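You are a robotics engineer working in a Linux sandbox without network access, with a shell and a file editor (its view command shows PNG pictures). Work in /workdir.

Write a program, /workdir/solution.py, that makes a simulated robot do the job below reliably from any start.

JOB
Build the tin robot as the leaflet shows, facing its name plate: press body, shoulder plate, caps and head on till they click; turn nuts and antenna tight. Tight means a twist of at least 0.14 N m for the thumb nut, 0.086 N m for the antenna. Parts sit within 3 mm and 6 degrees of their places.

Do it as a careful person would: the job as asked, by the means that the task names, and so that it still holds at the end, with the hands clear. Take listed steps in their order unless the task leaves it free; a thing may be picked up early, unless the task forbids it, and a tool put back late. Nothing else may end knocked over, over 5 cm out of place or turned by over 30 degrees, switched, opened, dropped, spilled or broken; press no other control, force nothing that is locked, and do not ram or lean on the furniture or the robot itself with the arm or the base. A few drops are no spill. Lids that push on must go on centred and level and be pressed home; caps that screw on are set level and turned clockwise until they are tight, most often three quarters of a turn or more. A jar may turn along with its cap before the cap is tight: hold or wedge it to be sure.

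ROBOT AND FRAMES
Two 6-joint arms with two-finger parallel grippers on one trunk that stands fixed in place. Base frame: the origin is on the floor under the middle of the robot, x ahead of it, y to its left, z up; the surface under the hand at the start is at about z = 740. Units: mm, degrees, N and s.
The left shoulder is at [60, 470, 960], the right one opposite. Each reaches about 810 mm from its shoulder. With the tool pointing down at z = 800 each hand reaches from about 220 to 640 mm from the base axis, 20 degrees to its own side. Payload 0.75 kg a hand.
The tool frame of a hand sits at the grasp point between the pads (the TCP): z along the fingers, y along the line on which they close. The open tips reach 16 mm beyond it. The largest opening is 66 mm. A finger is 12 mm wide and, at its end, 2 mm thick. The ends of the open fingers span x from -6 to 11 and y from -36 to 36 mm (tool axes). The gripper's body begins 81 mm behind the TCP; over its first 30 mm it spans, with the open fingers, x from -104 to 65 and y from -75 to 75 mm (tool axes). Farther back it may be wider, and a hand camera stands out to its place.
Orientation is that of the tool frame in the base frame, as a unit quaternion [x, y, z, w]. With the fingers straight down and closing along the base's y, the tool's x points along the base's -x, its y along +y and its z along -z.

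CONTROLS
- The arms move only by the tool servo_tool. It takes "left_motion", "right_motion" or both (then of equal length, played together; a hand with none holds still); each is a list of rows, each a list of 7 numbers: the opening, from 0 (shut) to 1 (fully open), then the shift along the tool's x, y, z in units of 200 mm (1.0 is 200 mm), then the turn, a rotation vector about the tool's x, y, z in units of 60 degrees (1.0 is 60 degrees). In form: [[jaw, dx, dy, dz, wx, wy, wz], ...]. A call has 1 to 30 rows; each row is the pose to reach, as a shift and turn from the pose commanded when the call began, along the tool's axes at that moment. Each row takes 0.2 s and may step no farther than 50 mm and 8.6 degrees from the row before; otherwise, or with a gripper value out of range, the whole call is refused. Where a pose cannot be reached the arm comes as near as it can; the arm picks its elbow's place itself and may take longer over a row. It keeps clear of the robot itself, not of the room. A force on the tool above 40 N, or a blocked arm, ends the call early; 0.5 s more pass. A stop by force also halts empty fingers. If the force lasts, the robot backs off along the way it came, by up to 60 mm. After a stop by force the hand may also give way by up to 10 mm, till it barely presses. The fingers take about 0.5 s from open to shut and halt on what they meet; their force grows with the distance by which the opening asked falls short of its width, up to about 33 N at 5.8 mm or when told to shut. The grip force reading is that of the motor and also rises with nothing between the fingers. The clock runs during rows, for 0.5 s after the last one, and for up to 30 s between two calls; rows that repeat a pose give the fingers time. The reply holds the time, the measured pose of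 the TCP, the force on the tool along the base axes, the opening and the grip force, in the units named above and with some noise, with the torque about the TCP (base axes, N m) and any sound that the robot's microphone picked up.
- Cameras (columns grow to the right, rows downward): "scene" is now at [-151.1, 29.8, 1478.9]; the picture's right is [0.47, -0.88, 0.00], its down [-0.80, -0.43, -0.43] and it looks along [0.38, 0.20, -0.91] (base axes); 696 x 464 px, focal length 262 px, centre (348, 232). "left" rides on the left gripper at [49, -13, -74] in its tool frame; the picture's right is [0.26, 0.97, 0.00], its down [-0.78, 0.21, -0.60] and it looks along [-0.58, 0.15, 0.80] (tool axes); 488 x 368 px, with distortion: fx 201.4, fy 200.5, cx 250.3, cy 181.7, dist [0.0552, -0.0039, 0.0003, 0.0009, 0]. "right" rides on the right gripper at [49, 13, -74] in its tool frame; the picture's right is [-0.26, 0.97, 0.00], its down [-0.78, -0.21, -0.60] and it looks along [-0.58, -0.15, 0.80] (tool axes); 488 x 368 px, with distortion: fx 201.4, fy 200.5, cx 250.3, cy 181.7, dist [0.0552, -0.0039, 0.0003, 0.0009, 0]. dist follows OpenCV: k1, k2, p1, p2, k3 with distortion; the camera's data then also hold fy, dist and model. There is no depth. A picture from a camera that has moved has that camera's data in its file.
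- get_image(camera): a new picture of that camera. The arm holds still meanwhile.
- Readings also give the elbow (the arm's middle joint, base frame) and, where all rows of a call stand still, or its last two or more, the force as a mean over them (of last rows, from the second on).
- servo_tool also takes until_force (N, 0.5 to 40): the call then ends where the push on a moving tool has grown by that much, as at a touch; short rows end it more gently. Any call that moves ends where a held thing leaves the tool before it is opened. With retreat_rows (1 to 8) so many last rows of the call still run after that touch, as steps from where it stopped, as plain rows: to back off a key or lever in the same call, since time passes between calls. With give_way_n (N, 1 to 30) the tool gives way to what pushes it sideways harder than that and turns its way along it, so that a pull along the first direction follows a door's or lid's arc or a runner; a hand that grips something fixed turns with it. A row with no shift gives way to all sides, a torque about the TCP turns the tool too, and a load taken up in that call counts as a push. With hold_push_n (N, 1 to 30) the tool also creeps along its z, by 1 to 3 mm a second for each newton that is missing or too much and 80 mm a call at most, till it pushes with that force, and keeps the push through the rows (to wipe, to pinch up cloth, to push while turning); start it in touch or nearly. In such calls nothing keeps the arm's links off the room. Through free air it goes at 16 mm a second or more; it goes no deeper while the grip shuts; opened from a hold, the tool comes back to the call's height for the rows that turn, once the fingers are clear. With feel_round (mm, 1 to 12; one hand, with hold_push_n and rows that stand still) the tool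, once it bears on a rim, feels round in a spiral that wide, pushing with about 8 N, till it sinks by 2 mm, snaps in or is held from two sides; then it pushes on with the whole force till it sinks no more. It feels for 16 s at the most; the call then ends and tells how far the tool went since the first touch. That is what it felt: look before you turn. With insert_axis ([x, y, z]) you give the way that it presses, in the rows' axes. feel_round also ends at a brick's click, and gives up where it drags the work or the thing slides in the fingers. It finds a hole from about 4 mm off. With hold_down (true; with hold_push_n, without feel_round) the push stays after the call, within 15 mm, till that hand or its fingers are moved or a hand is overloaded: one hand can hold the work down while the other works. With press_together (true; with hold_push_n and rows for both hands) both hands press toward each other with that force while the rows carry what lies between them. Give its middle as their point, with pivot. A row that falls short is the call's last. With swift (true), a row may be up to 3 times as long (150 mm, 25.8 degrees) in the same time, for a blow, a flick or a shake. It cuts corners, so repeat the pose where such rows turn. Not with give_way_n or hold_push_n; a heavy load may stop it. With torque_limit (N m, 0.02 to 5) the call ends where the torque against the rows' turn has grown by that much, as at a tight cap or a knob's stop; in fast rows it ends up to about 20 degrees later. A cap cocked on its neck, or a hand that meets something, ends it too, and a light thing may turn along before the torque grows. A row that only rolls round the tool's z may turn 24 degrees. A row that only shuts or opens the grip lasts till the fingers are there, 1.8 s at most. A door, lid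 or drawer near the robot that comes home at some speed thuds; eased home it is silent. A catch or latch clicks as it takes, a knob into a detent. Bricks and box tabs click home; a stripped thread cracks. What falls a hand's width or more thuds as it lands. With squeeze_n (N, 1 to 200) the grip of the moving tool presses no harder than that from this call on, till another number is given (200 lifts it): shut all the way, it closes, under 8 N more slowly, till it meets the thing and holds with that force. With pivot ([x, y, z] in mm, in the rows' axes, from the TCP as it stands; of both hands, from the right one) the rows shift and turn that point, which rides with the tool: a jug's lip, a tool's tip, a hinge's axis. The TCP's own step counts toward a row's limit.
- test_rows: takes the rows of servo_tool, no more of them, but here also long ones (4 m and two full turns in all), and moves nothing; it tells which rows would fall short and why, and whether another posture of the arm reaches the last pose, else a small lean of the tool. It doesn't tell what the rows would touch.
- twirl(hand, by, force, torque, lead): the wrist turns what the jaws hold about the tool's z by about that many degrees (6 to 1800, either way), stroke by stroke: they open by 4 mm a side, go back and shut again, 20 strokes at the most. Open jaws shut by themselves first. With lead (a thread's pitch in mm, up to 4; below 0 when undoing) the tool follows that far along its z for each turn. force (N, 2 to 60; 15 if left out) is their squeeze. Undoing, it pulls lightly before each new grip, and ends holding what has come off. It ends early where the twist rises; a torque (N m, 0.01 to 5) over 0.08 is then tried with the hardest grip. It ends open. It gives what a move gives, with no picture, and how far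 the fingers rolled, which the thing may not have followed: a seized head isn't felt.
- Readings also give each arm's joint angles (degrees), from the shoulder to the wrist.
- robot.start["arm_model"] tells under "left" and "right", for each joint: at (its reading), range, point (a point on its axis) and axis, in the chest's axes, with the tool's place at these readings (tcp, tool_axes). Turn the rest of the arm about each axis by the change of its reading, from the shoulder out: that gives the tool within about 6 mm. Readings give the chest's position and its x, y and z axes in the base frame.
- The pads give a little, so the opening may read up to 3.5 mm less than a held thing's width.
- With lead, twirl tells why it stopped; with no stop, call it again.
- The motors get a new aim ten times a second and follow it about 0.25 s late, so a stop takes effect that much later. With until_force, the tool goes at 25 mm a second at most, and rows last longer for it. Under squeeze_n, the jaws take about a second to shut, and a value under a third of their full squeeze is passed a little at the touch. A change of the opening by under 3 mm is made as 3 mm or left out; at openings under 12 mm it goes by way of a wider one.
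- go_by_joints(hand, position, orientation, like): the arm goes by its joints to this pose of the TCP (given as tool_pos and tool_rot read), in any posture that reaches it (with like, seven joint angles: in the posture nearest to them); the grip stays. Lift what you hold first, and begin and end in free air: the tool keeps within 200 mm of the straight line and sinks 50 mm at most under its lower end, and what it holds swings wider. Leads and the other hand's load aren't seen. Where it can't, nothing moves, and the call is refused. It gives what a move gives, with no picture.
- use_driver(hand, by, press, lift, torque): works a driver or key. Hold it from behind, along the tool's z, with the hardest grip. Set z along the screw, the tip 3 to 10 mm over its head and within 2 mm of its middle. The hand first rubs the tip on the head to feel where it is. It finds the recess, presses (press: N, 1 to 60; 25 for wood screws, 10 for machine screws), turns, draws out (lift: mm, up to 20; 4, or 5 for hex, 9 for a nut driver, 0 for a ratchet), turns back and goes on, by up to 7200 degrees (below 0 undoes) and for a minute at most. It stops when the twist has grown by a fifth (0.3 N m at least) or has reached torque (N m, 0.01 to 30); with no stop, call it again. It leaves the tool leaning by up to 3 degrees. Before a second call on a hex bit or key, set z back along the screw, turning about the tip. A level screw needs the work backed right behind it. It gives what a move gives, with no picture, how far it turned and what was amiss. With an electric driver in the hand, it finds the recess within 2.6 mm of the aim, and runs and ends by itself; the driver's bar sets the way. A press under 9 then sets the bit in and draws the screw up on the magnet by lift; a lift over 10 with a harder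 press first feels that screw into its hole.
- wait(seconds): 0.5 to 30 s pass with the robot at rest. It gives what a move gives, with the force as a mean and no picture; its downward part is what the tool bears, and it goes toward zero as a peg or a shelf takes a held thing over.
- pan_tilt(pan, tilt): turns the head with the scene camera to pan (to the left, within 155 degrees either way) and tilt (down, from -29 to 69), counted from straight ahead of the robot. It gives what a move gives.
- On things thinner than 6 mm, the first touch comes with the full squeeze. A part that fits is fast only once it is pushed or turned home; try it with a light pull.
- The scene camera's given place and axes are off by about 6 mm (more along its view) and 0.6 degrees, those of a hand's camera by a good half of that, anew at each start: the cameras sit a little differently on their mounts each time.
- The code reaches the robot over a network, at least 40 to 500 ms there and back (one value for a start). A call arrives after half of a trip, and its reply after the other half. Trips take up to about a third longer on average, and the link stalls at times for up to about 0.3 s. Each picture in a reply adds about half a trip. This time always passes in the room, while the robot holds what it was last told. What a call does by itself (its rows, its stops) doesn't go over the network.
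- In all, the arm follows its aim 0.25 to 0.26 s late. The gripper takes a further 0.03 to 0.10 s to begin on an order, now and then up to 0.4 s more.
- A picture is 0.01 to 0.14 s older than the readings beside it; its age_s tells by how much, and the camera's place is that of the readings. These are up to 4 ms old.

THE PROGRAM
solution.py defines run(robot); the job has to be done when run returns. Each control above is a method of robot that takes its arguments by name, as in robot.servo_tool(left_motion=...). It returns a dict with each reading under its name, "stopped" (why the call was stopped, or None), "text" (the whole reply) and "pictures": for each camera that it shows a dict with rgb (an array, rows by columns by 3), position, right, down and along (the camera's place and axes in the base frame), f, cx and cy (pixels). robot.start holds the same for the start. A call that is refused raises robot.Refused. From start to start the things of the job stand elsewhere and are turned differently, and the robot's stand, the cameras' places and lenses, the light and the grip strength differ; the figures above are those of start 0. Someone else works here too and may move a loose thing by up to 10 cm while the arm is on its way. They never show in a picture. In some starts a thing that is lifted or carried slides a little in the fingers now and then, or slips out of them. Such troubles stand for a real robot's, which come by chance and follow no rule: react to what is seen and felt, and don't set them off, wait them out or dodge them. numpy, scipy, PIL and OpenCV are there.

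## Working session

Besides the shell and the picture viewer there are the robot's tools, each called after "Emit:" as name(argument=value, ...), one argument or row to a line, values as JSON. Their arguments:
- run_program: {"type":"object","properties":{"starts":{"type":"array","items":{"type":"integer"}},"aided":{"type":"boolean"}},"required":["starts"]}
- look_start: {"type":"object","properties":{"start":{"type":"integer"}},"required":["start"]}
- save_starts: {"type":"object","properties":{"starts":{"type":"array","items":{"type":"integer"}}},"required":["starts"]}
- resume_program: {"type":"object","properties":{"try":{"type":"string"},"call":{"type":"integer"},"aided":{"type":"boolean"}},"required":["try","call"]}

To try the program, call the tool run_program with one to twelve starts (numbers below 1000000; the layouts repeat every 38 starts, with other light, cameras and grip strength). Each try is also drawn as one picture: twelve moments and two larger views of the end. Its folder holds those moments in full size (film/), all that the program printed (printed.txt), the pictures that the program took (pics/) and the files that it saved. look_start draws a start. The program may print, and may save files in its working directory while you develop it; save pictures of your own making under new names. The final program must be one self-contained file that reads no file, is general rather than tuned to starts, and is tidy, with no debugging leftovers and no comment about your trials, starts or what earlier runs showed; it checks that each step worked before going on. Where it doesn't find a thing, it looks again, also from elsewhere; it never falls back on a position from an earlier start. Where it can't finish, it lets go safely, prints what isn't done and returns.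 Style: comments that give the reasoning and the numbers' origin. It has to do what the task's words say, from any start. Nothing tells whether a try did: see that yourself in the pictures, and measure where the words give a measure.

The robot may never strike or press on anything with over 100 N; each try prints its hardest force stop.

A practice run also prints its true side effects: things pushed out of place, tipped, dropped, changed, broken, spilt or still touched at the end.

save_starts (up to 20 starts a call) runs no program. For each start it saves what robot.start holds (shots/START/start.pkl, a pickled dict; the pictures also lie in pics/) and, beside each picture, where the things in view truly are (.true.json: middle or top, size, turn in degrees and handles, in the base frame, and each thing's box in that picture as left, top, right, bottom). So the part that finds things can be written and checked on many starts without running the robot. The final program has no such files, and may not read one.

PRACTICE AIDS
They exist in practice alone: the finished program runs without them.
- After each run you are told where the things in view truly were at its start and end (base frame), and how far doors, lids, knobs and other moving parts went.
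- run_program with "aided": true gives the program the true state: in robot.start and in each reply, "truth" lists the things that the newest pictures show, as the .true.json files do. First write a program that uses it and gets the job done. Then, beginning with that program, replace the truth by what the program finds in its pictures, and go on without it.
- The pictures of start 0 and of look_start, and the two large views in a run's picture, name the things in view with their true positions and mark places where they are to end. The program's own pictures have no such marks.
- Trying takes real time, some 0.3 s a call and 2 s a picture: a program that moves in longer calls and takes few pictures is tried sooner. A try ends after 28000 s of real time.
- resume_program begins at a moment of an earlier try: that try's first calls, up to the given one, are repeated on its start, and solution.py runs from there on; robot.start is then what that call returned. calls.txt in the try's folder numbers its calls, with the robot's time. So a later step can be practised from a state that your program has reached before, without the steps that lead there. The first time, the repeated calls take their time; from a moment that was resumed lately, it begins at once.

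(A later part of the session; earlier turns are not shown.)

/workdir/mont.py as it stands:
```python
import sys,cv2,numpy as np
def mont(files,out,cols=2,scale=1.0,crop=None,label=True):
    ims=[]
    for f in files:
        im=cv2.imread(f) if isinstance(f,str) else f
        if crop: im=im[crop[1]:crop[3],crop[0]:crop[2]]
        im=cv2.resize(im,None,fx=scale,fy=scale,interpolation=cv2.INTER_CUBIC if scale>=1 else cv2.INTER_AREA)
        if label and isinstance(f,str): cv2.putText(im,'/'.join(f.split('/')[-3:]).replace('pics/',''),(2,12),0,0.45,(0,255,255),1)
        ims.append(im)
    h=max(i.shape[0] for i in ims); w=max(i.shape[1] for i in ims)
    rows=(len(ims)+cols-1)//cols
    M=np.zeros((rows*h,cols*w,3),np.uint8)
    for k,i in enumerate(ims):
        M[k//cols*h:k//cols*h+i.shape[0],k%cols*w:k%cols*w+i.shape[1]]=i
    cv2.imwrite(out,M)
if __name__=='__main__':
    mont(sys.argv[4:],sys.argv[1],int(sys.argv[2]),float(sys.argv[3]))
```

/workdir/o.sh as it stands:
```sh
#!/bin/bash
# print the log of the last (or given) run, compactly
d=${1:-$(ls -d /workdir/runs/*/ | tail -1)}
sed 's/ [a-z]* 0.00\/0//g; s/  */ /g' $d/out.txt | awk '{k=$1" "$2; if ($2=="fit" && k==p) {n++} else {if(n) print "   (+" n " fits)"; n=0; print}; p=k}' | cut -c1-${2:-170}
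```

```bash
cd /workdir; cat xp.py | head -150; cat dev.py; cat show.py; ls runs | tail -5
```

```text
# helpers for experiments
import dev
from dev import *
import pickle as _p
class G: n=0; t0=time.time(); quiet=False
def note(*a):
    if not G.quiet: open('out.txt','a').write('%d '%G.n+' '.join('%.2f'%x if isinstance(x,float) else str(x) for x in a)+'\n')
def note_joints(arm):
    if G.quiet: return
    import re
    T,ax,pt=arm.linkage.frames(arm.q); M=np.array(eval(re.search(arm.side+r'_ft_torque: (\[.*?\])',arm.text).group(1)))
    tau=np.cross(ax,T[:3,3]-pt)@arm.force/1000+ax@M
    open('joints.txt','a').write(' '.join('%.3f'%x for x in np.r_[G.n,arm.side=='left',arm.sure,arm.q,arm.aim,arm.lean,tau])+'\n')
def note_fit(sc,viewers,views,parts,found,seen,jump):
    if G.quiet: return
    note('    fit',''.join(v.side[0] for v in viewers),' '.join('%s %.2f/%d'%(p.kind,found[p],seen[p]) for p in parts),'jump %.1f'%jump)
    for v,S in zip(viewers,views): cv2.imwrite('ov_%04d%s.jpg'%(G.n,v.side[0]),overlay(S,2,False))
def note_drafts(view,blob,best):
    note('    blob',len(blob),view.ground(blob.mean(0),12)[0][:2].round(),' | '.join('%s %s %d g%d q%.2f l%d'%(d.part.kind,'xyz'[np.abs(d.rest[2,:3]).argmax()]+'+-'[int(d.rest[2,:3].sum()<0)],heading((d.P@inv(d.rest))[:3,0]),d.gain,d.quality,d.lead) for d in sorted(best,key=lambda d:-d.lead)[:3]))
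def note_view(sc,arm,point):
    if not G.quiet: sc.truth=sc.robot.truth; save(sc,'view',point)
def note_stage(sc,tag):
    if G.quiet: return
    sc.truth=sc.robot.truth; save(sc,tag)
    k=tag.split()[-1]
    if sc.truth and tag.startswith('done'):
        for cam in ('left',): 
            note('   truth',[(np.round(to_step(inv(truth_pose(st)[1])@truth_pose(t)[1]),1).tolist()) for st in sc.truth if st['name']=='robot stand' for t in sc.truth if NAME.get(t['name'])==k and t['foot_top_z'][0]>750])
def report(sc):
    seen={}
    def grab(cam):
        sc.robot.get_image(camera=cam)
        for t in sc.robot.truth or []: seen[t['name'],tuple(np.round(t['centre']))]=t
    grab('scene'); st=sc.built('stand')
    for arm,yaw,z in ((sc.left,0,200),(sc.right,0,200)):
        p=st.T[:3,3]+z*Z; f=heading(p-arm.linkage.shoulder)
        for pitch,d in product((45,30,60),(200,240,280)):
            q=arm.posture(sc.aimed(arm,p,downward(p,f+yaw,pitch),d,(0,-.5)))
            if q is not None and sc.gaps(arm,arm.balls(q),sc.obstacles()).min()>15:
                sc.travel(arm,q,66); grab(arm.side); sc.park(arm); break
    json.dump(list(seen.values()),open('final.json','w'))
for _k in ('note_stage','note','note_joints','note_fit','note_drafts','note_view'): setattr(dev,_k,globals()[_k])
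class Rec:
    "wraps the robot: counts calls and logs"
    def __init__(s,robot,n0=0): s.r=robot; s.start=robot.start; s.Refused=robot.Refused; G.n=n0; s.truth=robot.start.get('truth'); s.log=open('log.txt','a'); s.last=robot.start
    def __getattr__(s,k):
        f=getattr(s.r,k)
        def call(**kw):
            t0=time.time()
            try: r=f(**kw)
            except s.Refused as e:
                note('REFUSED',k,e); raise
            G.n+=1; s.last=r
            if r.get('truth'): s.truth=r['truth']
            t=r['text']; s.log.write('#%d %s %s real %.1f\n%s\n'%(G.n,k,{a:(b if 'motion' not in a else len(b)) for a,b in kw.items()},time.time()-t0,t if k!='get_image' else '')); s.log.flush()
            extra=[l for l in t.split('\n') if l and k!='get_image' and not l.startswith(('time_s','left_','right_','chest','head pan','left joints allow','right joints allow'))]
            if extra: note('  >>',k,' | '.join(extra)[:400])
            return r
        return call
class _P(_p.Pickler):
    def persistent_id(s,o):
        if isinstance(o,Rec): return 'robot'
        if o is Finder.UNKNOWN: return 'unknown'
        if isinstance(o,Shape):
            for k,v in SHAPES.items():
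                if o is v: return 'shape:'+k
        if isinstance(o,Grip):
            for k,v in GRIPS.items():
                if o in v: return 'grip:%s:%d'%(k,v.index(o))
class _U(_p.Unpickler):
    def persistent_load(s,i): return s.robot if i=='robot' else Finder.UNKNOWN if i=='unknown' else SHAPES[i[6:]] if i[0]=='s' else GRIPS[i.split(':')[1]][int(i.split(':')[2])]
def save(obj,tag='',point=None):
    obj.point=point
    for a in obj.arms: a.picture.maps={}
    _P(open('ck_%d.pkl'%G.n,'wb')).dump((G.n,obj)); note('CHECKPOINT',tag,'real %.0f'%(time.time()-G.t0))
def load(path,robot=None):
    u=_U(open('/workdir/runs/'+path,'rb')); u.robot=robot; G.n,obj=u.load()
    new=[Step(*s) for s in STEPS]
    for a,b in zip(getattr(obj,'steps',[]),new):
        a.__dict__.update({k:v for k,v in b.__dict__.items() if k not in('part','spin','done')})
    for a in obj.arms: a.__dict__.setdefault('clicks',0); a.picture.maps={}
    for p in obj.kit: p.__dict__.setdefault('ups',RESTS[p.kind][:1])
    return obj
def stub(sc,things,extra=()):
    for n,T in [truth_pose(t) for t in things if t['name'] in NAME]+list(extra):
        if n not in('key','panel'): sc.lay(Part(n),T)
def hull(pts): return ConvexHull(np.array(pts,float)).equations
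class Aided(Builder):
    def seek(s,arm,part):
        c=[truth_pose(t)[1] for t in s.robot.truth if NAME.get(t['name'])==part.kind]
        note('SEEK',part.kind,len(c))
        if c and part.host is None: s.lay(part,min(c,key=lambda T:np.linalg.norm(T[:3,3]-part.T[:3,3])))
        s.fit([arm],[part],(12,8,4,2),30)
def setup4(robot):
    sc=Aided(robot); R=lambda k,up,x,y,yaw:(k,shift(x,y)@turn(Z,yaw)@resting(SHAPES[k],np.array(up,float)))
    things=json.load(open('/workdir/shots/4/pics/000_scene.true.json'))['things']
    stub(sc,things,[R('shoulder',Z,328.4,-37.9,65),R('head',Y,364+3,-385-7,-30),R('cap',Z,534,-101,0),R('cap',Z,640,-215,0),R('antenna',Y,594,-110,66),R('rack',Z,635.3,361.8,-84)])
    rack=sc.parts[-1]
    for n,T in [truth_pose(t) for t in things]:
        if n in('key','panel'): sc.put(Part(n),rack,inv(rack.T)@T,[1,.5,.5,2,1,1])
    sc.parts[0].built=True
    sc.fixtures=[(shift(712,156,740),LEAFLET)]; sc.table=hull([(270,-620),(270,790),(980,790),(980,-620)])
    sc.steps=[Step(*s) for s in STEPS]
    return sc
def nearest(sc,step):
    step.part=min((p for p in sc.parts if p.kind==step.kind and not p.built),key=lambda p:np.linalg.norm(p.centre-sc.left.linkage.shoulder))
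def do(sc,k):
    step=sc.steps[k]; nearest(sc,step); sc.fetch(step.part,sc.final_grasps(step)); save(sc,'held %d %s'%(k,step.kind))
    v=sc.put_on(step); save(sc,'in %d'%k)
    if step.finish=='screw': sc.screw(step)
    else:
        if step.finish=='press': sc.press(step)
        sc.leave(step,v)
    save(sc,'done %d %s'%(k,step.kind))
def why(sc,arm,part,g,P=None,obs=None):
    P=part.T if P is None else P; T=sc.tool_for(P,g); q=arm.posture(T)
    if q is None: return 'ik'
    way=[q]+[arm.posture(U,q,2.0) for U in (T@shift(0,0,-20),T@shift(0,0,-sc.BACK),raised(T,30))]
    if any(p is None for p in way): return 'ik2'
    b=np.concatenate([arm.balls(p,g.gape) for p in way[:3]])
    o=['low %.1f self %.1f'%(b[:,2].min()-740,part.shape.gaps(apply(inv(P),b[:,:3]),b[:,3]).min())]
    for p in sc.parts:
        d=p.shape.gaps(apply(inv(p.T),b[:,:3]),b[:,3]).min()
        if d<6 and p is not part: o.append('%s %.1f'%(p.kind,d))
    o.append('fix %.1f'%min(s.gaps(apply(inv(U),b[:,:3]),b[:,3]).min() for U,s in sc.fixtures)); o.append('tab %.1f'%(b[:,2]-b[:,3]-740)[b[:,3]>=5].min())
    return ' '.join(o)
def why_seat(sc,step,g):
    arm=sc.left; out=[]
    for spin in range(0,360,max(REPEAT.get(step.kind,360),90)):
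        way=[arm.posture(sc.goal(step,d,spin)@g.H,None,3.) for d in (step.gates[0]+20,step.gates[0],step.gates[0]/2,0)]
        if any(q is None for q in way): out.append('ik'); continue
        b=np.concatenate([arm.balls(q,g.grip.width+6) for q in way])
        out.append(str([(p.kind,round(float(d),1)) for p in sc.parts if p is not step.part for d in [p.shape.gaps(apply(inv(p.T),b[:,:3]),b[:,3]).min()] if d<4]))
    return out
def dry(sc,verbose=True):
    fin=lambda g:g.grip.final and not g.tilt; moves=0; fails=[]; t0=time.time()
    site=sc.choose_site(); st=sc.built('stand'); cor=sc.corridor(st.T[:2,3],site)
    if np.linalg.norm(site-st.T[:2,3])>=25:
        for p in sc.loose():
            if sc.within(p,cor):
                try: a,g,P=sc.next_move(p,[g for g in grasps(p.kind) if fin(g)],cor); sc.lay(p,P); moves+=1
                except Trouble as e: fails.append('clear '+p.kind)
        sc.lay(st,shift(*(site-st.T[:2,3]))@st.T)
    clear=moves
    for step in sc.steps:
        nearest(sc,step); t=time.time(); f=sc.final_grasps(step); p=step.part
        try:
            for n in range(5):
                a,g,P=sc.next_move(p,f)
                if verbose: print(step.kind,a.side,g.grip.centre,g.spin,g.tilt,p.centre,P is not None and P[:3,3],'%.1f'%(time.time()-t))
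import glob as _g, pickle, sys, os, time, json
for _f in sorted(_g.glob('/workdir/src/*.py')): exec(compile(open(_f).read(),_f,'exec'))
from mont import mont
np.set_printoptions(linewidth=200,suppress=True,precision=2)
def overlay(sightings,scale=3,crop=True,pad=12,size=None,flip=True):
    pic=sightings[0].picture
    im=cv2.resize(np.clip(pic.rgb[:,:,::-1],0,255).astype(np.uint8),None,fx=scale,fy=scale,interpolation=cv2.INTER_CUBIC)
    act=lay_out(sightings,2.0); pts=[]
    for s in act:
        s.find_edges(3); s.pull(.9)
        for uv,sh in zip(s.uv,s.shares):
            p=(uv+.5)*scale-.5; pts.append(p)
            cv2.circle(im,(int(p[0]*16),int(p[1]*16)),12,(0,255,0) if sh>.4 else (255,0,255),-1,cv2.LINE_AA,4)
    if crop and pts:
        pts=np.array(pts); lo=pts.min(0); hi=pts.max(0); c=(lo+hi)/2; h=int(max(hi-lo)/2+pad*scale)
        im=cv2.getRectSubPix(im,(2*h,2*h),(round(c[0])-.5,round(c[1])-.5))
    if size: im=cv2.resize(im,(size,int(size*im.shape[0]/im.shape[1])),interpolation=cv2.INTER_AREA if im.shape[1]>size else cv2.INTER_CUBIC)
    return cv2.rotate(im,cv2.ROTATE_180) if flip else im
NAME={'robot stand':'stand','robot foot':'foot','robot leg':'leg','hip plate':'hip','spring motor':'motor','chest panel':'panel','winding key':'key','robot arm':'arm','neck ring':'ring','crown disc':'crown','thumb nut':'nut','robot body':'body','shoulder plate':'shoulder','robot head':'head','shoulder cap':'cap','antenna':'antenna'}
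def truth_pose(t):
    n=NAME[t['name']]; T=shift(*t['centre'])@turn(Z,t['yaw'])@turn(X,t['tilt'])@shift(*-SHAPES[n].centre)
    if n not in('panel','key') and t['foot_top_z'][0]<742:
        T[2,3]+=740-(apply(T,SHAPES[n].vertices)[:,2].min() if t['tilt']>45 else T[2,3])
    return n,T
import sys,cv2,numpy as np
# usage: show.py out cols scale files... (crop with file:x0,y0,x1,y1)
out,cols,h=sys.argv[1],int(sys.argv[2]),int(sys.argv[3]); ims=[]
for f in sys.argv[4:]:
    f,*c=f.split(':'); im=cv2.imread(f)
    if 'pics/' in f and 'scene' not in f: im=cv2.rotate(im,cv2.ROTATE_180)
    if c: x0,y0,x1,y1=map(int,c[0].split(',')); im=im[y0:y1,x0:x1]
    im=cv2.resize(im,(int(im.shape[1]*h/im.shape[0]),h),interpolation=cv2.INTER_CUBIC if h>im.shape[0] else cv2.INTER_AREA); cv2.putText(im,f.split('/')[-1],(4,14),0,.45,(0,255,255),1); ims.append(im)
w=max(i.shape[1] for i in ims); ims=[np.pad(i,((0,0),(0,w-i.shape[1]),(0,0))) for i in ims]
while len(ims)%cols: ims.append(ims[0]*0)
cv2.imwrite(out,np.vstack([np.hstack(ims[i:i+cols]) for i in range(0,len(ims),cols)]))
050_start25
051_start0
051_start1
051_start2
051_start3
```

```bash
cd /workdir; grep -n "CHECKPOINT" runs/051_start1/out.txt | grep -v view | cut -c1-130; ./o.sh runs/051_start1 200 | awk '/done motor/{p=1} p' | head -70
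```

```text
137:51 CHECKPOINT TROUBLE the stand is not where it was real 104
151:73 CHECKPOINT set up real 143
157:80 CHECKPOINT held foot real 157
173:98 CHECKPOINT done foot real 210
180:106 CHECKPOINT held foot real 224
196:125 CHECKPOINT done foot real 284
216:133 CHECKPOINT held leg real 298
230:149 CHECKPOINT done leg real 340
246:169 CHECKPOINT held leg real 368
261:187 CHECKPOINT done leg real 414
268:194 CHECKPOINT held hip real 425
282:211 CHECKPOINT done hip real 468
289:218 CHECKPOINT held nut real 479
334:283 CHECKPOINT done nut real 757
349:302 CHECKPOINT held nut real 779
445:372 CHECKPOINT done nut real 1131
460:391 CHECKPOINT held body real 1174
478:411 CHECKPOINT done body real 1233
485:418 CHECKPOINT held motor real 1246
502:439 CHECKPOINT done motor real 1317
518:453 CHECKPOINT TROUBLE the key is not where it was real 1342
533:470 CHECKPOINT TROUBLE no hand can get at the key real 1370
534:473 CHECKPOINT TROUBLE no hand can get at the key real 1373
535:476 CHECKPOINT TROUBLE no hand can get at the key real 1376
536:479 CHECKPOINT TROUBLE no hand can get at the key real 1380
537:482 CHECKPOINT end real 1384
439 CHECKPOINT done motor real 1317
439 truth [[-0.6, 9.5, 111.9, 0.0, 0.0, 0.0]]
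440 move key left [0. 0. 4.] 0 -20 [659.24 271.2 763.8 ] [561.09 271.5 758. ]
442 fit l key 0.77/93 rack 0.85/202 jump 1.3
443 grasp miss [-0.08 1.53 -1.18 -0.13 -0.2 -0.09] [-12.6 3.7 1.6] [ 0.01 0.11 -0.19 0.2 0.1 0.04]
446 fit l key 0.70/127 jump 2.9
446 in hand [-1.05 1.17 -2.1 9.6 3.25 0.89] 2.80
448 fit l key 0.74/126 jump 1.8
448 in hand [-1.28 1.35 -2.44 11.28 4.53 1.29] 2.80
449 set down miss [ 0.92 -0.99 -0.24 -0.27 -0.04 0.11] [-0.9 0.9 3.9]
451 move key left [0. 0. 4.] 0 0 [543.71 284.9 758. ] False
453 fit l key 0.19/97 jump 1.4
   (+1 fits)
453 blob 7835 [494. 186.] 
453 blob 2887 [525. 267.] 
453 blob 632 [484. 219.] 
453 CHECKPOINT TROUBLE the key is not where it was real 1342
462 lead [600. 205. 752.] 20 ['key']
464 CHECKPOINT view real 1358
464 fit l rack 0.73/144 head 0.78/7 panel 0.79/62 cap 0.82/30 jump 4.7
464 blob 661 [542. 257.] key y+ -54 g796 q0.84 l29 | key y+ 41 g753 q0.82 l-29 | antenna y+ -154 g324 q0.85 l-293
464 lead [790. 680. 752.] 19 ['key']
466 CHECKPOINT view real 1363
466 lead [790. 775. 752.] 18 ['key']
468 CHECKPOINT view real 1365
468 lead [505. 205. 752.] 17 ['key']
470 CHECKPOINT view real 1370
470 fit l stand 0.84/48 shoulder 0.66/152 body 0.75/150 panel 0.78/24 foot 0.79/35 foot 0.84/45 motor 0.76/82 jump 1.6
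470 blob 625 [526. 263.] key y+ -56 g678 q0.92 l716 | key y+ 123 g79 q0.09 l-716
470 fit l key 0.85/64 jump 0.1
470 found key [522.68 274.64 741.9 ] [-0. 1. -0.] -56.43
470 CHECKPOINT TROUBLE no hand can get at the key real 1370
473 CHECKPOINT TROUBLE no hand can get at the key real 1373
476 CHECKPOINT TROUBLE no hand can get at the key real 1376
479 CHECKPOINT TROUBLE no hand can get at the key real 1380
482 CHECKPOINT end real 1384
```

```bash
cd /workdir; ./o.sh runs/051_start3 200 | awk '/done motor/{p=1} p' | head -70; echo; ./o.sh runs/051_start3 200 | grep -B12 -A22 "54.8 mm" | cut -c1-150
```

```text
425 CHECKPOINT done motor real 1375
425 truth [[1.2, 10.1, 111.9, 0.0, 0.0, 1.0]]
426 move key left [0. 0. 4.] 0 -10 [619.05 259.29 764.03] False
428 fit l key 0.78/93 rack 0.85/211 jump 1.1
429 grasp miss [ 0.35 0.41 0.46 -0.09 0.15 0.06] [-11.8 3.6 1.1] [ 0.06 0.04 -0.09 0.07 0. 0.09]
432 fit l key 0.72/120 jump 2.3
432 in hand [-0.36 0.43 -0.78 2.25 1.88 0.35] 3.00
432 CHECKPOINT held key real 1388
436 fit lr key 0.60/193 jump 1.5
   (+15 fits)
436 in hand [ 0.51 0.52 -1.41 2.14 -0.03 0.09] 3.00
438 fit l key 0.56/117 stand 0.85/17 jump 4.3
   (+1 fits)
438 in hand [ 1. 0.67 -1.07 2.42 2.3 -0.89] 3.00
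442 fit lr key 0.65/177 body 0.83/164 stand 0.80/132 hip 0.84/46 motor 0.35/5 jump 4.8
442 in hand [ 0.51 0.45 0.16 1.68 7.55 -0.29] 3.00
442 lined up 43.63 [ 0. 0.41 4.2 -0.58 5.09 0.52] [0.17 0.35 0.49 0.81 0.62 0.25]
445 fit lr key 0.67/175 body 0.81/194 stand 0.81/91 hip 0.83/46 motor 0.36/5 jump 2.4
445 in hand [ 0.52 0.46 -0.27 1.57 8.07 -0.25] 3.00
445 lined up 44.05 [0. 1.41 2.14 0.05 0.6 0.14] [0.18 0.31 0.45 0.81 0.6 0.22]
448 fit lr key 0.64/176 body 0.81/195 stand 0.81/91 hip 0.84/47 motor 0.35/5 jump 1.4
448 in hand [ 0.5 0.48 -0.59 1.68 8.25 -0.28] 3.00
448 lined up 44.70 [ 0. 0.38 1.56 0.38 -0.01 0.01] [0.19 0.29 0.43 0.81 0.6 0.21]
449 peck depth 3.5 push 5.1 [ 0. -0.89 1.08 0.18 -0.21 -0.06] [0. 0. 0.]
450 slid 18.70 17.76 [ 0. -0.3 1.01 0.14 -0.21 -0.01] 5.57
451 peck depth 3.6 push 5.4 [ 0. -0.3 1. -0.06 0.11 -0.06] [0. 0. 0.]
452 slid -1.50 1.24 [ 0. -0.61 0.95 0.28 -0.06 -0.19] 7.45
454 fit lr key 0.44/56 body 0.77/643 stand 0.81/93 hip 0.84/46 motor 0.80/160 jump 3.9
   (+6 fits)
454 in hand [-1.17 0.37 -1.35 0.33 -3.29 1.03] 3.00
454 in place 0.83 [ 0. -0.25 -0.23 -1.09 -11.93 1.27]
457 fit lr key 0.58/180 body 0.83/163 stand 0.81/92 hip 0.84/47 motor 0.44/6 jump 3.7
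   (+5 fits)
457 in hand [ 0.14 0.37 -0.85 2.57 2.47 -1.64] 3.00
457 lined up 49.74 [ 0. -0.03 -2.21 1.38 -5.72 -1.23] [0.21 0.29 0.47 1.11 0.83 0.28]
460 fit lr key 0.66/176 body 0.83/165 stand 0.80/134 hip 0.84/46 motor 0.53/7 jump 5.3
460 in hand [ 0.51 0.41 -0.22 2.99 7.65 -0.54] 3.00
460 lined up 44.78 [0. 0.58 0.18 0.57 5.17 1.04] [0.18 0.28 0.44 0.91 0.66 0.23]
463 fit lr key 0.64/177 body 0.82/194 stand 0.80/92 hip 0.84/47 motor 0.53/7 jump 1.9
463 in hand [ 0.39 0.51 -0.41 3.59 8.91 -0.21] 3.00
463 lined up 44.73 [ 0. -0.15 0.65 0.81 1.14 0.22] [0.18 0.28 0.42 0.85 0.6 0.2 ]
464 slid 40.70 40.82 [0. 0.01 0.83 0.44 0.15 0.19] 5.45
465 peck depth 3.8 push 5.3 [0. 0.03 0.39 0.05 0.01 0.27] [0. 0. 0.]
466 slid 18.70 18.42 [0. 0.17 0.82 0.02 0.02 0.24] 5.46
467 peck depth 5.2 push 5.1 [ 0. 0.31 -0.2 -0.09 0.16 -0.03] [0. 0. 0.]
468 slid -1.50 1.55 [ 0. -0.62 1.13 0.23 -0.32 -0.33] 6.82
470 fit lr key 0.43/55 body 0.82/650 stand 0.81/92 hip 0.84/47 motor 0.80/181 jump 3.6
   (+7 fits)
470 in hand [-1.97 0.68 -1.47 3.9 -2.59 -0.02] 3.00
470 in place -0.01 [ 0. -0.08 -0.4 0.41 -12. 0.24]
473 fit lr key 0.59/179 body 0.83/144 stand 0.80/91 hip 0.84/47 motor 0.68/8 jump 3.7
   (+5 fits)
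473 in hand [-0.01 0.39 -0.55 2.84 2.61 -1.58] 3.00
473 lined up 51.91 [ 0. -0.23 -2.35 -0.46 -6.49 -1.71] [0.18 0.29 0.44 1.08 0.76 0.27]
476 fit lr key 0.65/178 body 0.83/162 stand 0.80/136 hip 0.84/47 motor 0.62/7 jump 5.2
476 in hand [ 0.53 0.37 0.07 2.7 7.55 -0.56] 3.00
476 lined up 44.86 [0. 0.35 0.92 0.11 5.26 1.07] [0.16 0.27 0.42 0.91 0.61 0.23]
479 fit lr key 0.66/176 body 0.81/195 stand 0.81/92 hip 0.84/47 motor 0.62/7 jump 1.9
479 in hand [ 0.45 0.47 -0.32 2.95 8.36 -0.32] 3.00
479 lined up 44.16 [0. 0.81 0.47 0.58 0.95 0.41] [0.17 0.27 0.41 0.84 0.6 0.21]
480 peck depth 4.2 push 6.7 [ 0. -0.46 -0.47 -0.11 0.05 0.06] [0. 0. 0.]
481 slid 18.70 17.65 [ 0. 0.16 0.44 -0.13 -0.09 -0.03] 4.78
482 peck depth 4.1 push 6.0 [ 0. -1.07 -0.29 -0.15 -0.09 -0.05] [0. 0. 0.]
483 slid -1.50 1.61 [ 0. -1.28 1.05 0.04 -0.4 -0.37] 6.24
485 fit lr key 0.42/54 body 0.80/635 stand 0.80/93 hip 0.84/47 motor 0.80/178 jump 4.1
   (+15 fits)
485 in hand [ 0. 0.48 -1.31 1.74 -1.06 1.08] 3.00
485 in place 1.75 [ 0. -0.66 0.08 -1.4 -10.03 1.25]
486 CHECKPOINT TROUBLE the key stops 2 mm short of its place real 1557
491 fit lr key 0.49/196 jump 2.9

184 peck depth 3.5 push 1.9 [-0.03 0.17 0. 0.21 0.06 -0.14] [0. 0. 0.]
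185 slid -1.50 -0.49 [ 0.34 0.15 0. 0.09 0.1 -0.07] 6.20
187 fit lr leg 0.67/97 stand 0.78/273 foot 0.73/249 foot 0.78/271 leg 0.79/136 jump 2.2
187 in hand [ 1.06 -0.88 2.68 -1.24 -1.33 -0.08] 21.50
187 in place 0.40 [ 1.8 -0.05 0. -0.38 -1.65 -0.25]
191 fit lr leg 0.72/100 stand 0.82/269 foot 0.69/234 foot 0.75/239 leg 0.79/94 jump 1.4
191 placed leg 0.72 0.37 [ 0.57 -0.03 0. -0.3 0.13 -0.7 ]
192 CHECKPOINT done leg real 505
192 truth [[-22.3, 7.2, 31.8, 0.0, 0.0, 173.0], [21.8, 6.8, 31.8, 0.0, 0.0, 95.0]]
193 move hip left [0. 0. 9.3] 180 0 [339.08 281.69 745.5 ] False
195 fit l hip 0.81/279 jump 1.2
196 grasp miss [ 0.06 0.21 0.6 -0.01 -0.06 -0.19] [1.1 0.1 2.2] [ 0.09 0. 0.11 0.09 -0.09 0.17]
199 CHECKPOINT TROUBLE the fingers shut to 54.8 mm on the hip real 516
202 move hip left [0. 0. 9.3] 180 0 [338.53 282.26 745.53] False
204 fit l hip 0.81/275 jump 0.7
205 grasp miss [ 2.88 -0.62 -0.14 0.18 0.42 -0.23] [-0.5 0.6 3.9] [ 0.09 -0.05 0.2 0.19 -0. 0.15]
208 fit l hip 0.77/294 jump 0.9
208 in hand [-3.1 -0.14 -0.89 -0.05 0.31 -0.27] 45.90
208 CHECKPOINT held hip real 527
210 fit l hip 0.78/293 stand 0.86/85 foot 0.70/27 jump 0.5
210 in hand [-3.04 -0.14 -0.9 0.04 0.29 -0.27] 45.90
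214 fit lr hip 0.76/413 stand 0.83/226 foot 0.76/113 foot 0.74/98 leg 0.78/52 leg 0.71/54 jump 1.7
214 in hand [-2.93 -0.11 -0.69 0.12 0.2 -0.21] 45.90
214 lined up 28.92 [ 0.05 -0.35 0. 0.06 0.15 -0.23] [0.25 0.29 0.28 0.29 0.21 0.16]
215 peck depth 4.5 push 1.8 [ 0.46 0.5 0. 0.13 0.07 -0.12] [0. 0. 0.]
216 peck depth 4.2 push 1.9 [ 0.43 0.04 0. 0.11 0.05 -0.17] [0. 0. 0.]
217 slid -1.50 0.45 [ 0.28 0.33 0. 0.18 -0.03 -0.19] 7.40
219 fit lr hip 0.77/396 stand 0.81/244 foot 0.75/121 foot 0.74/115 leg 0.78/24 leg 0.70/24 jump 3.0
219 in hand [-2.85 -0.11 -0.58 -0.07 0.36 -0.22] 45.90
219 in place 0.73 [ 0.83 0.27 0. 0.38 -0.12 -0.22]
223 fit lr hip 0.79/404 stand 0.82/238 foot 0.77/129 foot 0.75/122 leg 0.77/24 leg 0.71/25 jump 2.1
223 placed hip 0.79 1.01 [ 0.92 0.2 0. -0.11 -0.43 -0.38]
224 CHECKPOINT done hip real 571
224 truth [[-0.2, 7.0, 77.5, 0.0, 0.0, 179.0]]
225 move nut left [0. 0. 8.5] 90 0 [477.27 445.98 747.2 ] False
```

```bash
cd /workdir; R=runs/051_start3; python show.py v/a.png 2 520 $R/ov_0436r.jpg $R/ov_0448r.jpg $R/ov_0448l.jpg $R/ov_0454r.jpg
```

```text
(no output)
```

View /workdir/v/a.png

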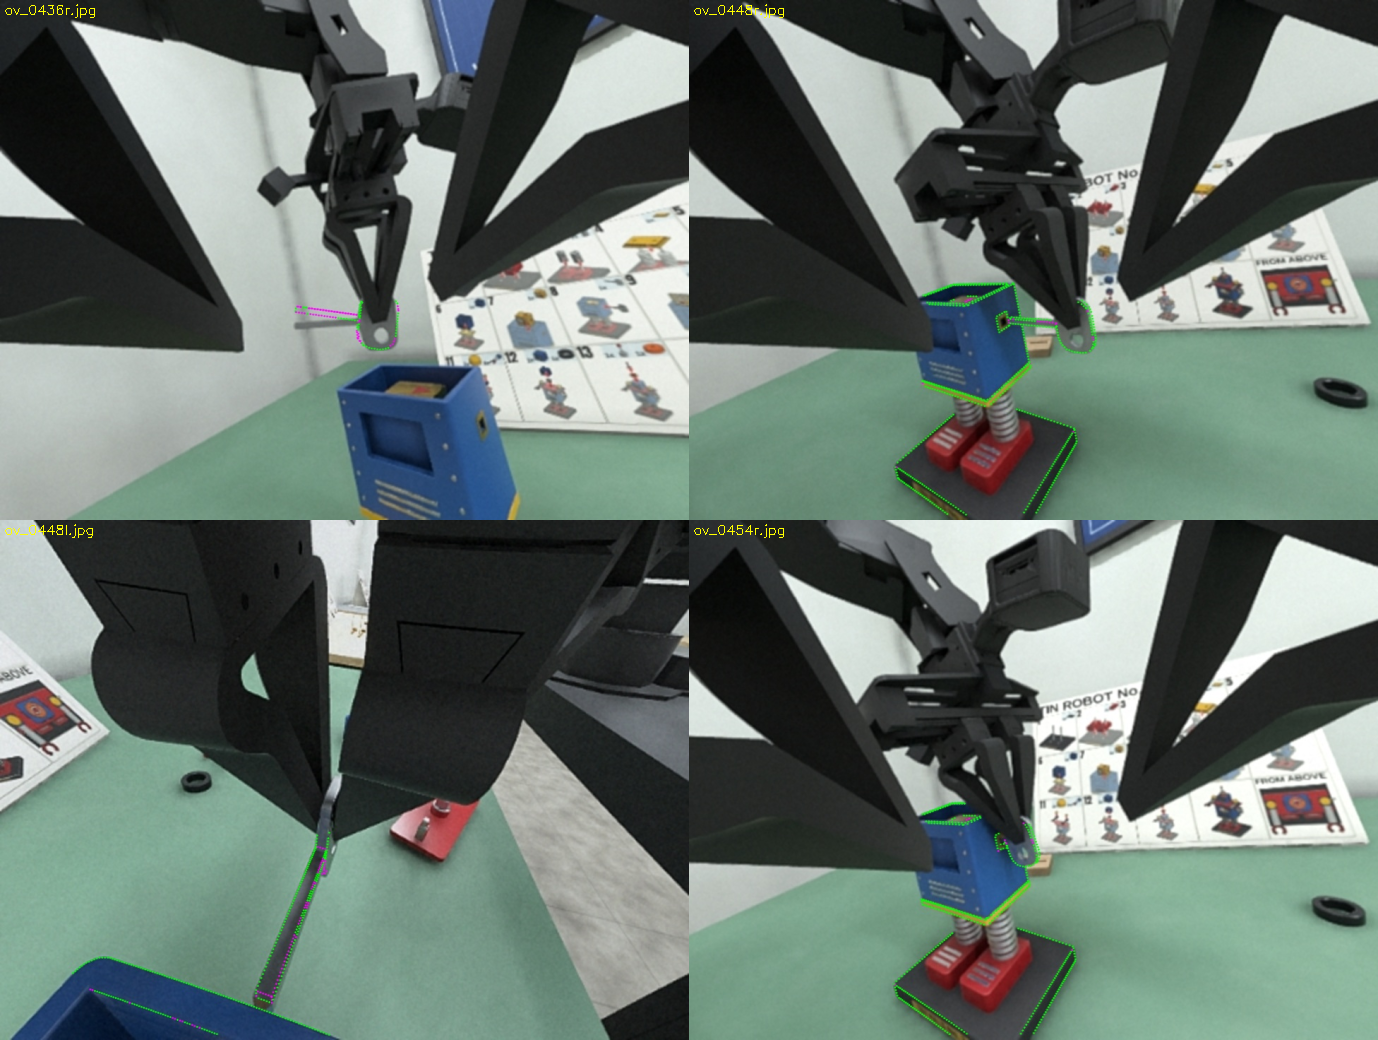

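```bash
cd /workdir; ls runs/051_start1/pics | tail -12; ls runs/051_start3/pics | sed -n '150,175p' | tr '\n' ' '; python show.py v/a.png 3 420 runs/051_start1/ov_0470l.jpg runs/051_start1/ov_0464l.jpg runs/051_start1/ov_0442l.jpg runs/051_start3/ov_0436r.jpg:380,380,620,540 runs/051_start3/ov_0448r.jpg:400,380,640,540 runs/051_start3/ov_0454r.jpg:360,380,600,540
```

```text
521_scene.json
521_scene.png
524_scene.json
524_scene.png
527_scene.json
527_scene.png
531_scene.json
531_scene.png
533_left.json
533_left.png
536_right.json
536_right.png
231_left.png 238_scene.json 238_scene.png 240_left.json 240_left.png 244_left.json 244_left.png 246_left.json 246_left.png 249_left.json 249_left.png 251_right.json 251_right.png 255_left.json 255_left.png 256_right.json 256_right.png 259_left.json 259_left.png 260_right.json 260_right.png 262_scene.json 262_scene.png 264_left.json 264_left.png 268_left.json 
```

View /workdir/v/a.png

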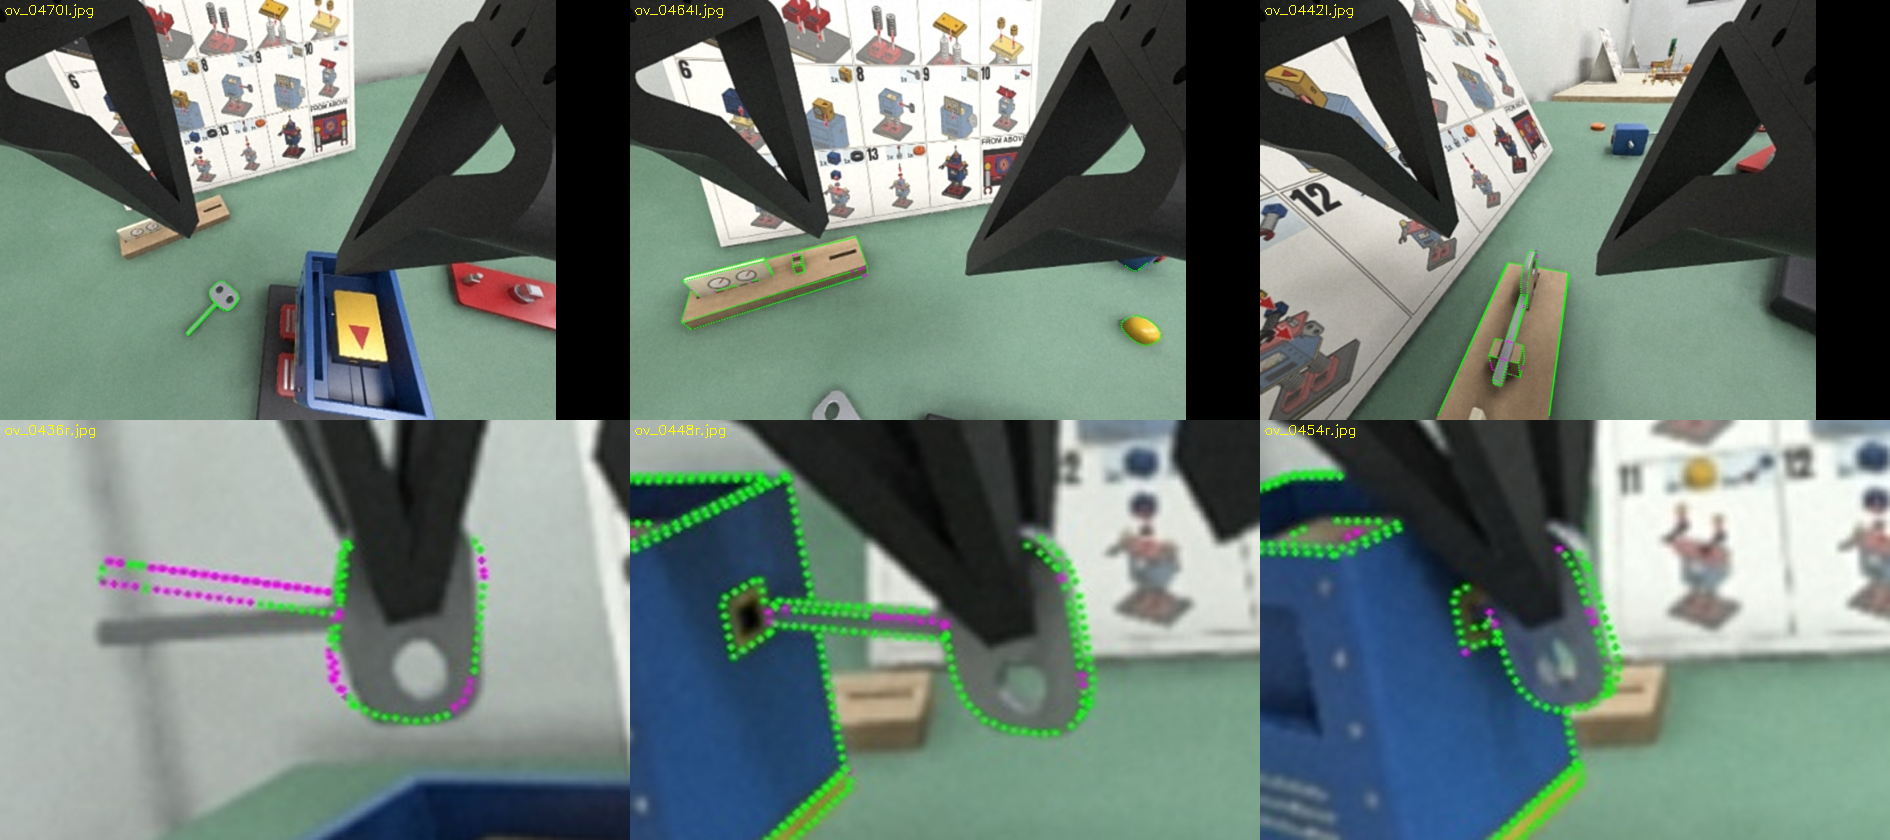

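```bash
cd /workdir; ./o.sh runs/051_start2 150 | grep -v "blob\|view real\|lead \[" | grep -B7 -A3 "TROUBLE" | head -90; echo ======; ./o.sh runs/051_start0 150 | grep -B8 "TROUBLE"
```

```text
134 fit r head 0.81/190 jump 0.7
134 in hand [ 0.06 -1.6 1.63 -0.03 -0.03 0.46] 52.80
135 set down miss [ 0.45 -0.28 0.72 0.02 0.34 0.27] [-3.2 -3.6 3.4]
137 drag 1 135 -20
140 fit l stand 0.56/327 jump 0.8
141 grasp miss [-1.39 -1.62 -1.1 -0.08 0.07 0.08] [-7.1 6.1 1.2] [ 0.09 -0.05 0. -0.04 0.05 0.09]
143 >> servo_tool stopped in row 23 (left hand): the held thing left the tool; the commanded pose is now the measured one
143 CHECKPOINT TROUBLE the left arm was stopped: stopped in row 23 (left hand): the held thing left the tool; the commanded pose is now the measured o
146 gone stand [472.06 29.88 791.29]
152 fit l rack 0.81/70 body 0.73/51 hip 0.78/204 key 0.50/35 panel 0.68/36 foot 0.69/90 foot 0.68/66 leg 0.76/32 ring 0.80/8 jump 1.1
154 fit l rack 0.82/39 body 0.80/118 hip 0.81/138 panel 0.71/41 foot 0.78/83 foot 0.73/94 motor 0.74/46 leg 0.62/23 ring 0.65/50 jump 1.4
--
294 truth [[-23.0, -5.9, 15.5, 0.0, 0.0, 1.0]]
295 move foot left [0. 0. 9.] 0 0 [588.9 346.28 748.42] False
297 fit l foot 0.82/194 jump 0.3
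298 grasp miss [ 1.9 -0.67 2.2 0.34 0.07 0.04] [-0.4 0.9 1.7] [ 0.14 -0.06 0.16 0.04 -0.14 0.06]
301 fit l foot 0.79/238 jump 0.7
301 in hand [ 1.23 -0.22 2.48 -0.5 0.48 0.05] 56.60
301 CHECKPOINT held foot real 605
301 CHECKPOINT TROUBLE the foot can not go on as it is held real 605
304 set down miss [ 2.02 0.64 -0.47 -0.02 0.33 -0.31] [-5.2 1.6 7.4]
307 move foot left [0. 0. 9.] 0 0 [572.92 420.63 748.45] False
309 fit l foot 0.83/199 jump 0.7
310 grasp miss [-0.67 0.36 1.21 0.19 0.04 -0.24] [1.9 0. 2. ] [ 0.1 0.02 0.08 0.11 -0.13 0.06]
313 fit l foot 0.81/239 jump 0.3
313 in hand [-0.55 -0.02 1.49 0.2 0.3 0.12] 56.60
313 CHECKPOINT held foot real 627
313 CHECKPOINT TROUBLE the foot can not go on as it is held real 627
316 set down miss [ 0.22 1.86 -0.16 -0.25 0.09 -0.2 ] [3.5 0.3 5.3]
319 move foot left [0. 0. 9.] 0 0 [574.76 421.9 748.45] False
321 fit l foot 0.83/195 jump 0.5
--
438 fit r shoulder 0.67/153 arm 0.79/75 head 0.83/82 antenna 0.75/28 crown 0.86/26 cap 0.86/13 jump 1.1
440 fit r cap 0.86/23 nut 0.85/36 jump 0.7
443 fit l rack 0.84/103 key 0.74/59 panel 0.82/58 motor 0.74/60 jump 0.9
445 fit l rack 0.80/64 body 0.81/93 key 0.67/30 panel 0.73/40 motor 0.70/42 ring 0.67/57 jump 1.1
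445 fit l hip 0.82/124 jump 0.1
445 found hip [426.89 350.36 745.5 ] [0. 0. 1.] 18.98
448 fit r shoulder 0.78/208 arm 0.83/45 arm 0.67/27 head 0.84/74 crown 0.86/16 jump 0.8
451 CHECKPOINT TROUBLE the leg was not found real 879
460 fit l stand 0.66/174 rack 0.80/74 body 0.74/59 hip 0.78/217 key 0.50/37 panel 0.65/36 foot 0.79/52 leg 0.74/55 ring 0.66/30 jump 2.0
462 fit l body 0.82/119 jump 0.7
464 fit l rack 0.78/201 key 0.58/62 panel 0.79/81 motor 0.74/97 antenna 0.12/2 jump 0.6
--
521 fit r shoulder 0.81/173 arm 0.79/59 head 0.85/114 antenna 0.75/29 crown 0.84/29 nut 0.86/44 jump 0.9
523 fit r shoulder 0.64/160 arm 0.77/75 head 0.85/75 antenna 0.71/28 crown 0.86/27 cap 0.86/13 jump 1.0
525 fit r cap 0.86/23 nut 0.84/42 jump 0.3
528 fit l rack 0.80/66 body 0.81/91 key 0.67/35 panel 0.73/40 motor 0.69/42 ring 0.66/56 jump 0.5
528 fit l hip 0.82/135 jump 0.1
528 found hip [426.89 350.33 745.51] [0. 0. 1.] 18.89
531 fit r shoulder 0.78/208 arm 0.62/23 head 0.83/78 crown 0.86/11 jump 0.7
531 CHECKPOINT TROUBLE the leg was not found real 1040
540 fit l stand 0.67/169 rack 0.80/72 body 0.77/74 hip 0.78/213 key 0.54/39 panel 0.66/37 foot 0.79/52 leg 0.77/52 ring 0.67/30 jump 1.4
542 fit l body 0.82/121 jump 0.8
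544 fit l rack 0.79/199 key 0.63/63 panel 0.79/82 motor 0.73/98 antenna 0.49/7 jump 1.0
--
603 fit r shoulder 0.81/172 arm 0.82/59 head 0.85/110 antenna 0.74/30 crown 0.86/29 nut 0.86/42 jump 0.8
605 fit r shoulder 0.68/157 arm 0.77/76 head 0.83/82 antenna 0.70/28 crown 0.86/27 cap 0.86/13 jump 0.9
607 fit r cap 0.86/23 nut 0.85/42 jump 0.2
610 fit l rack 0.80/64 body 0.82/94 key 0.66/31 panel 0.73/42 motor 0.70/42 ring 0.66/56 jump 0.5
610 fit l hip 0.82/134 jump 0.1
610 found hip [426.91 350.18 745.5 ] [0. 0. 1.] 19.07
613 fit r shoulder 0.77/213 arm 0.85/42 arm 0.66/24 head 0.84/84 crown 0.86/15 jump 0.4
613 CHECKPOINT TROUBLE the leg was not found real 1188
622 fit l stand 0.64/166 rack 0.81/74 body 0.77/76 hip 0.77/216 key 0.52/38 panel 0.69/35 foot 0.76/51 leg 0.76/58 ring 0.66/32 jump 1.1
624 fit l body 0.82/95 jump 0.6
626 fit l rack 0.79/200 key 0.61/63 panel 0.79/82 motor 0.74/99 antenna 0.32/5 jump 0.8
--
683 fit r shoulder 0.81/171 arm 0.81/60 head 0.84/102 antenna 0.72/29 crown 0.86/29 nut 0.86/41 jump 0.7
685 fit r shoulder 0.66/162 arm 0.78/78 head 0.84/65 antenna 0.74/31 crown 0.86/27 cap 0.86/13 jump 0.7
687 fit r cap 0.86/24 nut 0.85/40 jump 0.4
690 fit l rack 0.80/66 body 0.81/92 key 0.70/32 panel 0.74/40 motor 0.71/42 ring 0.64/56 jump 0.4
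690 fit l hip 0.81/126 jump 0.1
690 found hip [426.98 350.21 745.5 ] [0. 0. 1.] 19.04
693 fit r shoulder 0.77/211 arm 0.84/42 arm 0.63/24 head 0.84/83 crown 0.86/14 jump 0.5
693 CHECKPOINT TROUBLE the leg was not found real 1329
702 fit l stand 0.60/175 rack 0.82/73 body 0.77/77 hip 0.77/216 key 0.51/37 panel 0.68/37 foot 0.74/52 leg 0.77/59 ring 0.68/32 jump 1.2
704 fit l body 0.82/93 jump 0.5
706 fit l rack 0.77/207 key 0.57/64 panel 0.78/80 motor 0.74/96 jump 0.4
--
763 fit r shoulder 0.80/168 arm 0.80/60 head 0.85/103 antenna 0.73/28 crown 0.86/29 nut 0.86/40 jump 0.5
765 fit r shoulder 0.66/167 arm 0.79/76 head 0.85/67 antenna 0.73/29 crown 0.86/27 cap 0.86/13 jump 0.9
767 fit r cap 0.86/24 jump 0.4
770 fit l rack 0.80/68 body 0.82/93 key 0.64/35 panel 0.76/38 motor 0.72/42 ring 0.65/55 jump 0.3
770 fit l hip 0.81/133 jump 0.1
770 found hip [426.96 350.3 745.5 ] [0. 0. 1.] 18.95
773 fit r shoulder 0.76/193 arm 0.84/46 arm 0.63/26 head 0.84/77 crown 0.86/17 jump 0.5
783 CHECKPOINT TROUBLE the leg was not found real 1502
786 CHECKPOINT end real 1506
======
28 fit l stand 0.70/152 shoulder 0.32/2 body 0.82/64 head 0.79/64 motor 0.79/86 leg 0.82/35 nut 0.82/22 jump 1.6
28 blob 2176 [299. 323.] foot z+ -50 g2148 q0.89 l280 | foot z+ 129 g1995 q0.83 l-280
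28 fit l foot 0.83/102 jump 0.1
28 found foot [301.02 322.47 748.45] [-0. 0. 1.] -50.96
28 site [460. 150.] [497.85 129.62]
28 move shoulder left [ 0. 0. 28.] 180 0 [339.08 147. 757.69] [275. 105. 740.]
30 fit l shoulder 0.73/271 jump 0.8
31 grasp miss [-0.39 -0.72 1.45 -0.04 0.04 0.23] [0.7 0.3 2.7] [ 0.04 0.07 -0.03 -0.02 -0.03 -0.02]
34 CHECKPOINT TROUBLE the fingers shut to 17.5 mm on the shoulder real 69
37 site [460. 150.] [497.81 129.6 ]
37 move shoulder left [ 0. 0. 28.] 180 0 [338.64 146.91 757.7 ] [275. 105. 740.]
39 fit l shoulder 0.72/272 jump 1.2
40 grasp miss [ 0.97 -0.28 0.71 -0.01 -0.18 -0.29] [ 0.2 -1.8 2.5] [ 0.04 0.03 0.09 -0.01 -0.15 0.06]
43 CHECKPOINT TROUBLE the fingers shut to 17.5 mm on the shoulder real 80
--
863 fit l head 0.75/106 shoulder 0.71/68 stand 0.84/32 arm 0.79/17 arm 0.75/44 cap 0.85/11 cap 0.84/28 crown 0.82/39 jump 1.0
863 placed head 0.75 0.30 [ 0. -0.36 0. 0.07 0.24 -4.11]
868 fit l head 0.75/93 shoulder 0.75/67 stand 0.84/33 arm 0.81/16 arm 0.75/46 cap 0.85/11 cap 0.85/28 crown 0.82/39 jump 1.3
868 placed head 0.75 0.31 [ 0.03 -0.54 0. 0.08 0.24 -3.99]
870 fit l head 0.74/107 shoulder 0.75/72 stand 0.84/33 arm 0.80/13 arm 0.73/48 cap 0.85/10 cap 0.79/29 crown 0.83/39 jump 0.9
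870 placed head 0.74 0.32 [ 0.02 -0.57 0. 0.1 0.25 -3.98]
875 fit l head 0.76/108 shoulder 0.76/73 stand 0.85/32 arm 0.78/12 arm 0.73/49 cap 0.86/10 cap 0.83/29 crown 0.83/39 jump 0.9
875 placed head 0.76 0.34 [-0. -0.6 0. 0.11 0.25 -3.8 ]
875 CHECKPOINT TROUBLE the head does not sit square real 2507
--
886 fit l head 0.77/107 shoulder 0.76/73 stand 0.85/32 arm 0.78/13 arm 0.73/48 cap 0.84/10 cap 0.83/29 crown 0.83/39 jump 0.7
886 placed head 0.77 0.37 [ 0.02 -0.62 0. 0.16 0.26 -3.8 ]
891 fit l head 0.76/107 shoulder 0.76/72 stand 0.84/31 arm 0.76/13 arm 0.73/50 cap 0.85/10 cap 0.81/29 crown 0.83/40 jump 1.1
891 placed head 0.76 0.38 [ 0.01 -0.84 0. 0.17 0.27 -3.38]
893 fit l head 0.76/112 shoulder 0.77/74 stand 0.85/33 arm 0.78/12 arm 0.75/50 cap 0.86/8 cap 0.85/31 crown 0.83/42 jump 1.1
893 placed head 0.76 0.40 [ 0. -0.83 0. 0.18 0.27 -3.42]
898 fit l head 0.74/109 shoulder 0.77/76 stand 0.85/32 arm 0.79/13 arm 0.73/51 cap 0.78/10 cap 0.85/28 crown 0.82/38 jump 1.3
898 placed head 0.74 0.41 [-0.01 -1.15 0. 0.19 0.28 -3.08]
898 CHECKPOINT TROUBLE the head does not sit square real 2549
```

```bash
cd /workdir; grep -h " gone " runs/051_start*/out.txt | cut -c1-60 | head -30; grep -h "site\|drag\|shadowed" runs/051_start*/out.txt; ./o.sh runs/051_start1 150 | sed -n '/ drag /,/set up/p' | head -30;  ls runs/051_start2/pics | grep scene.png | head -20 | tr '\n' ' '
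```

```text
146 gone stand [472.06  29.88 791.29]
28 site [460. 150.] [497.85 129.62]
37 site [460. 150.] [497.81 129.6 ]
46 site [460. 150.] [497.81 129.66]
57 drag 1 0 -20
65 site [460. 150.] [466.43 152.17]
31 site [450. 190.] [491.42 118.93]
43 drag 1 225 -20
59 site [450.83 175.95] [450.83 175.95]
114 site [360. 220.] [472.08  29.88]
137 drag 1 135 -20
243 site [360. 220.] [383.94 182.17]
243 drag 1 120 -20
252 site [358.36 214.33] [358.36 214.33]
33 site [450. 200.] [556.15  43.94]
57 drag 1 90 -20
66 site [435.96 183.46] [435.96 183.46]
43 drag 1 225 -20
45 fit l stand 0.65/371 jump 1.5
46 grasp miss [-1.16 -1.24 1.37 0.12 -0.07 -0.24] [-4. 3.2 2.6] [ 0.04 0.09 0. 0.1 -0.09 0.03]
51 fit l stand 0.19/256 jump 1.5
   (+1 fits)
51 blob 16755 [430. 184.] stand z+ 162 g17114 q0.91 l23 | stand z+ -17 g16757 q0.90 l-23
51 fit l stand 0.45/248 jump 1.7
51 blob 465 [535. 328.] antenna y+ 31 g172 q0.96 l18 | antenna y+ 1 g144 q0.99 l-18 | antenna y+ -148 g57 q0.17 l-121
51 blob 78 [528. 131.] 
51 blob 56 [567. 108.] antenna y+ -115 g150 q0.75 l29 | antenna y+ 64 g132 q0.65 l-29 | antenna y+ 177 g109 q0.49 l-30
51 CHECKPOINT TROUBLE the stand is not where it was real 104
57 lead [447.38 170.75 752. ] 1 ['stand']
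59 CHECKPOINT view real 116
59 fit l rack 0.84/46 panel 0.80/52 foot 0.81/132 leg 0.79/31 cap 0.86/11 nut 0.85/18 jump 0.7
59 blob 13497 [436. 182.] stand z+ 161 g14423 q0.81 l406 | stand z+ -18 g14202 q0.80 l-406
59 fit l stand 0.80/205 jump 0.4
59 found stand [450.83 175.97 791.27] [-0. 0. 1.] 161.97
59 site [450.83 175.95] [450.83 175.95]
61 fit l stand 0.72/184 jump 0.7
63 fit l stand 0.68/162 jump 1.0
65 fit l stand 0.70/170 jump 0.9
67 fit l stand 0.72/219 jump 0.5
70 fit r stand 0.65/200 jump 0.8
72 fit r stand 0.66/231 jump 0.4
73 CHECKPOINT set up real 143
000_scene.png 007_scene.png 178_scene.png 182_scene.png 311_scene.png 338_scene.png 350_scene.png 362_scene.png 389_scene.png 414_scene.png 415_scene.png 418_scene.png 502_scene.png 503_scene.png 506_scene.png 584_scene.png 585_scene.png 588_scene.png 668_scene.png 669_scene.png 
```

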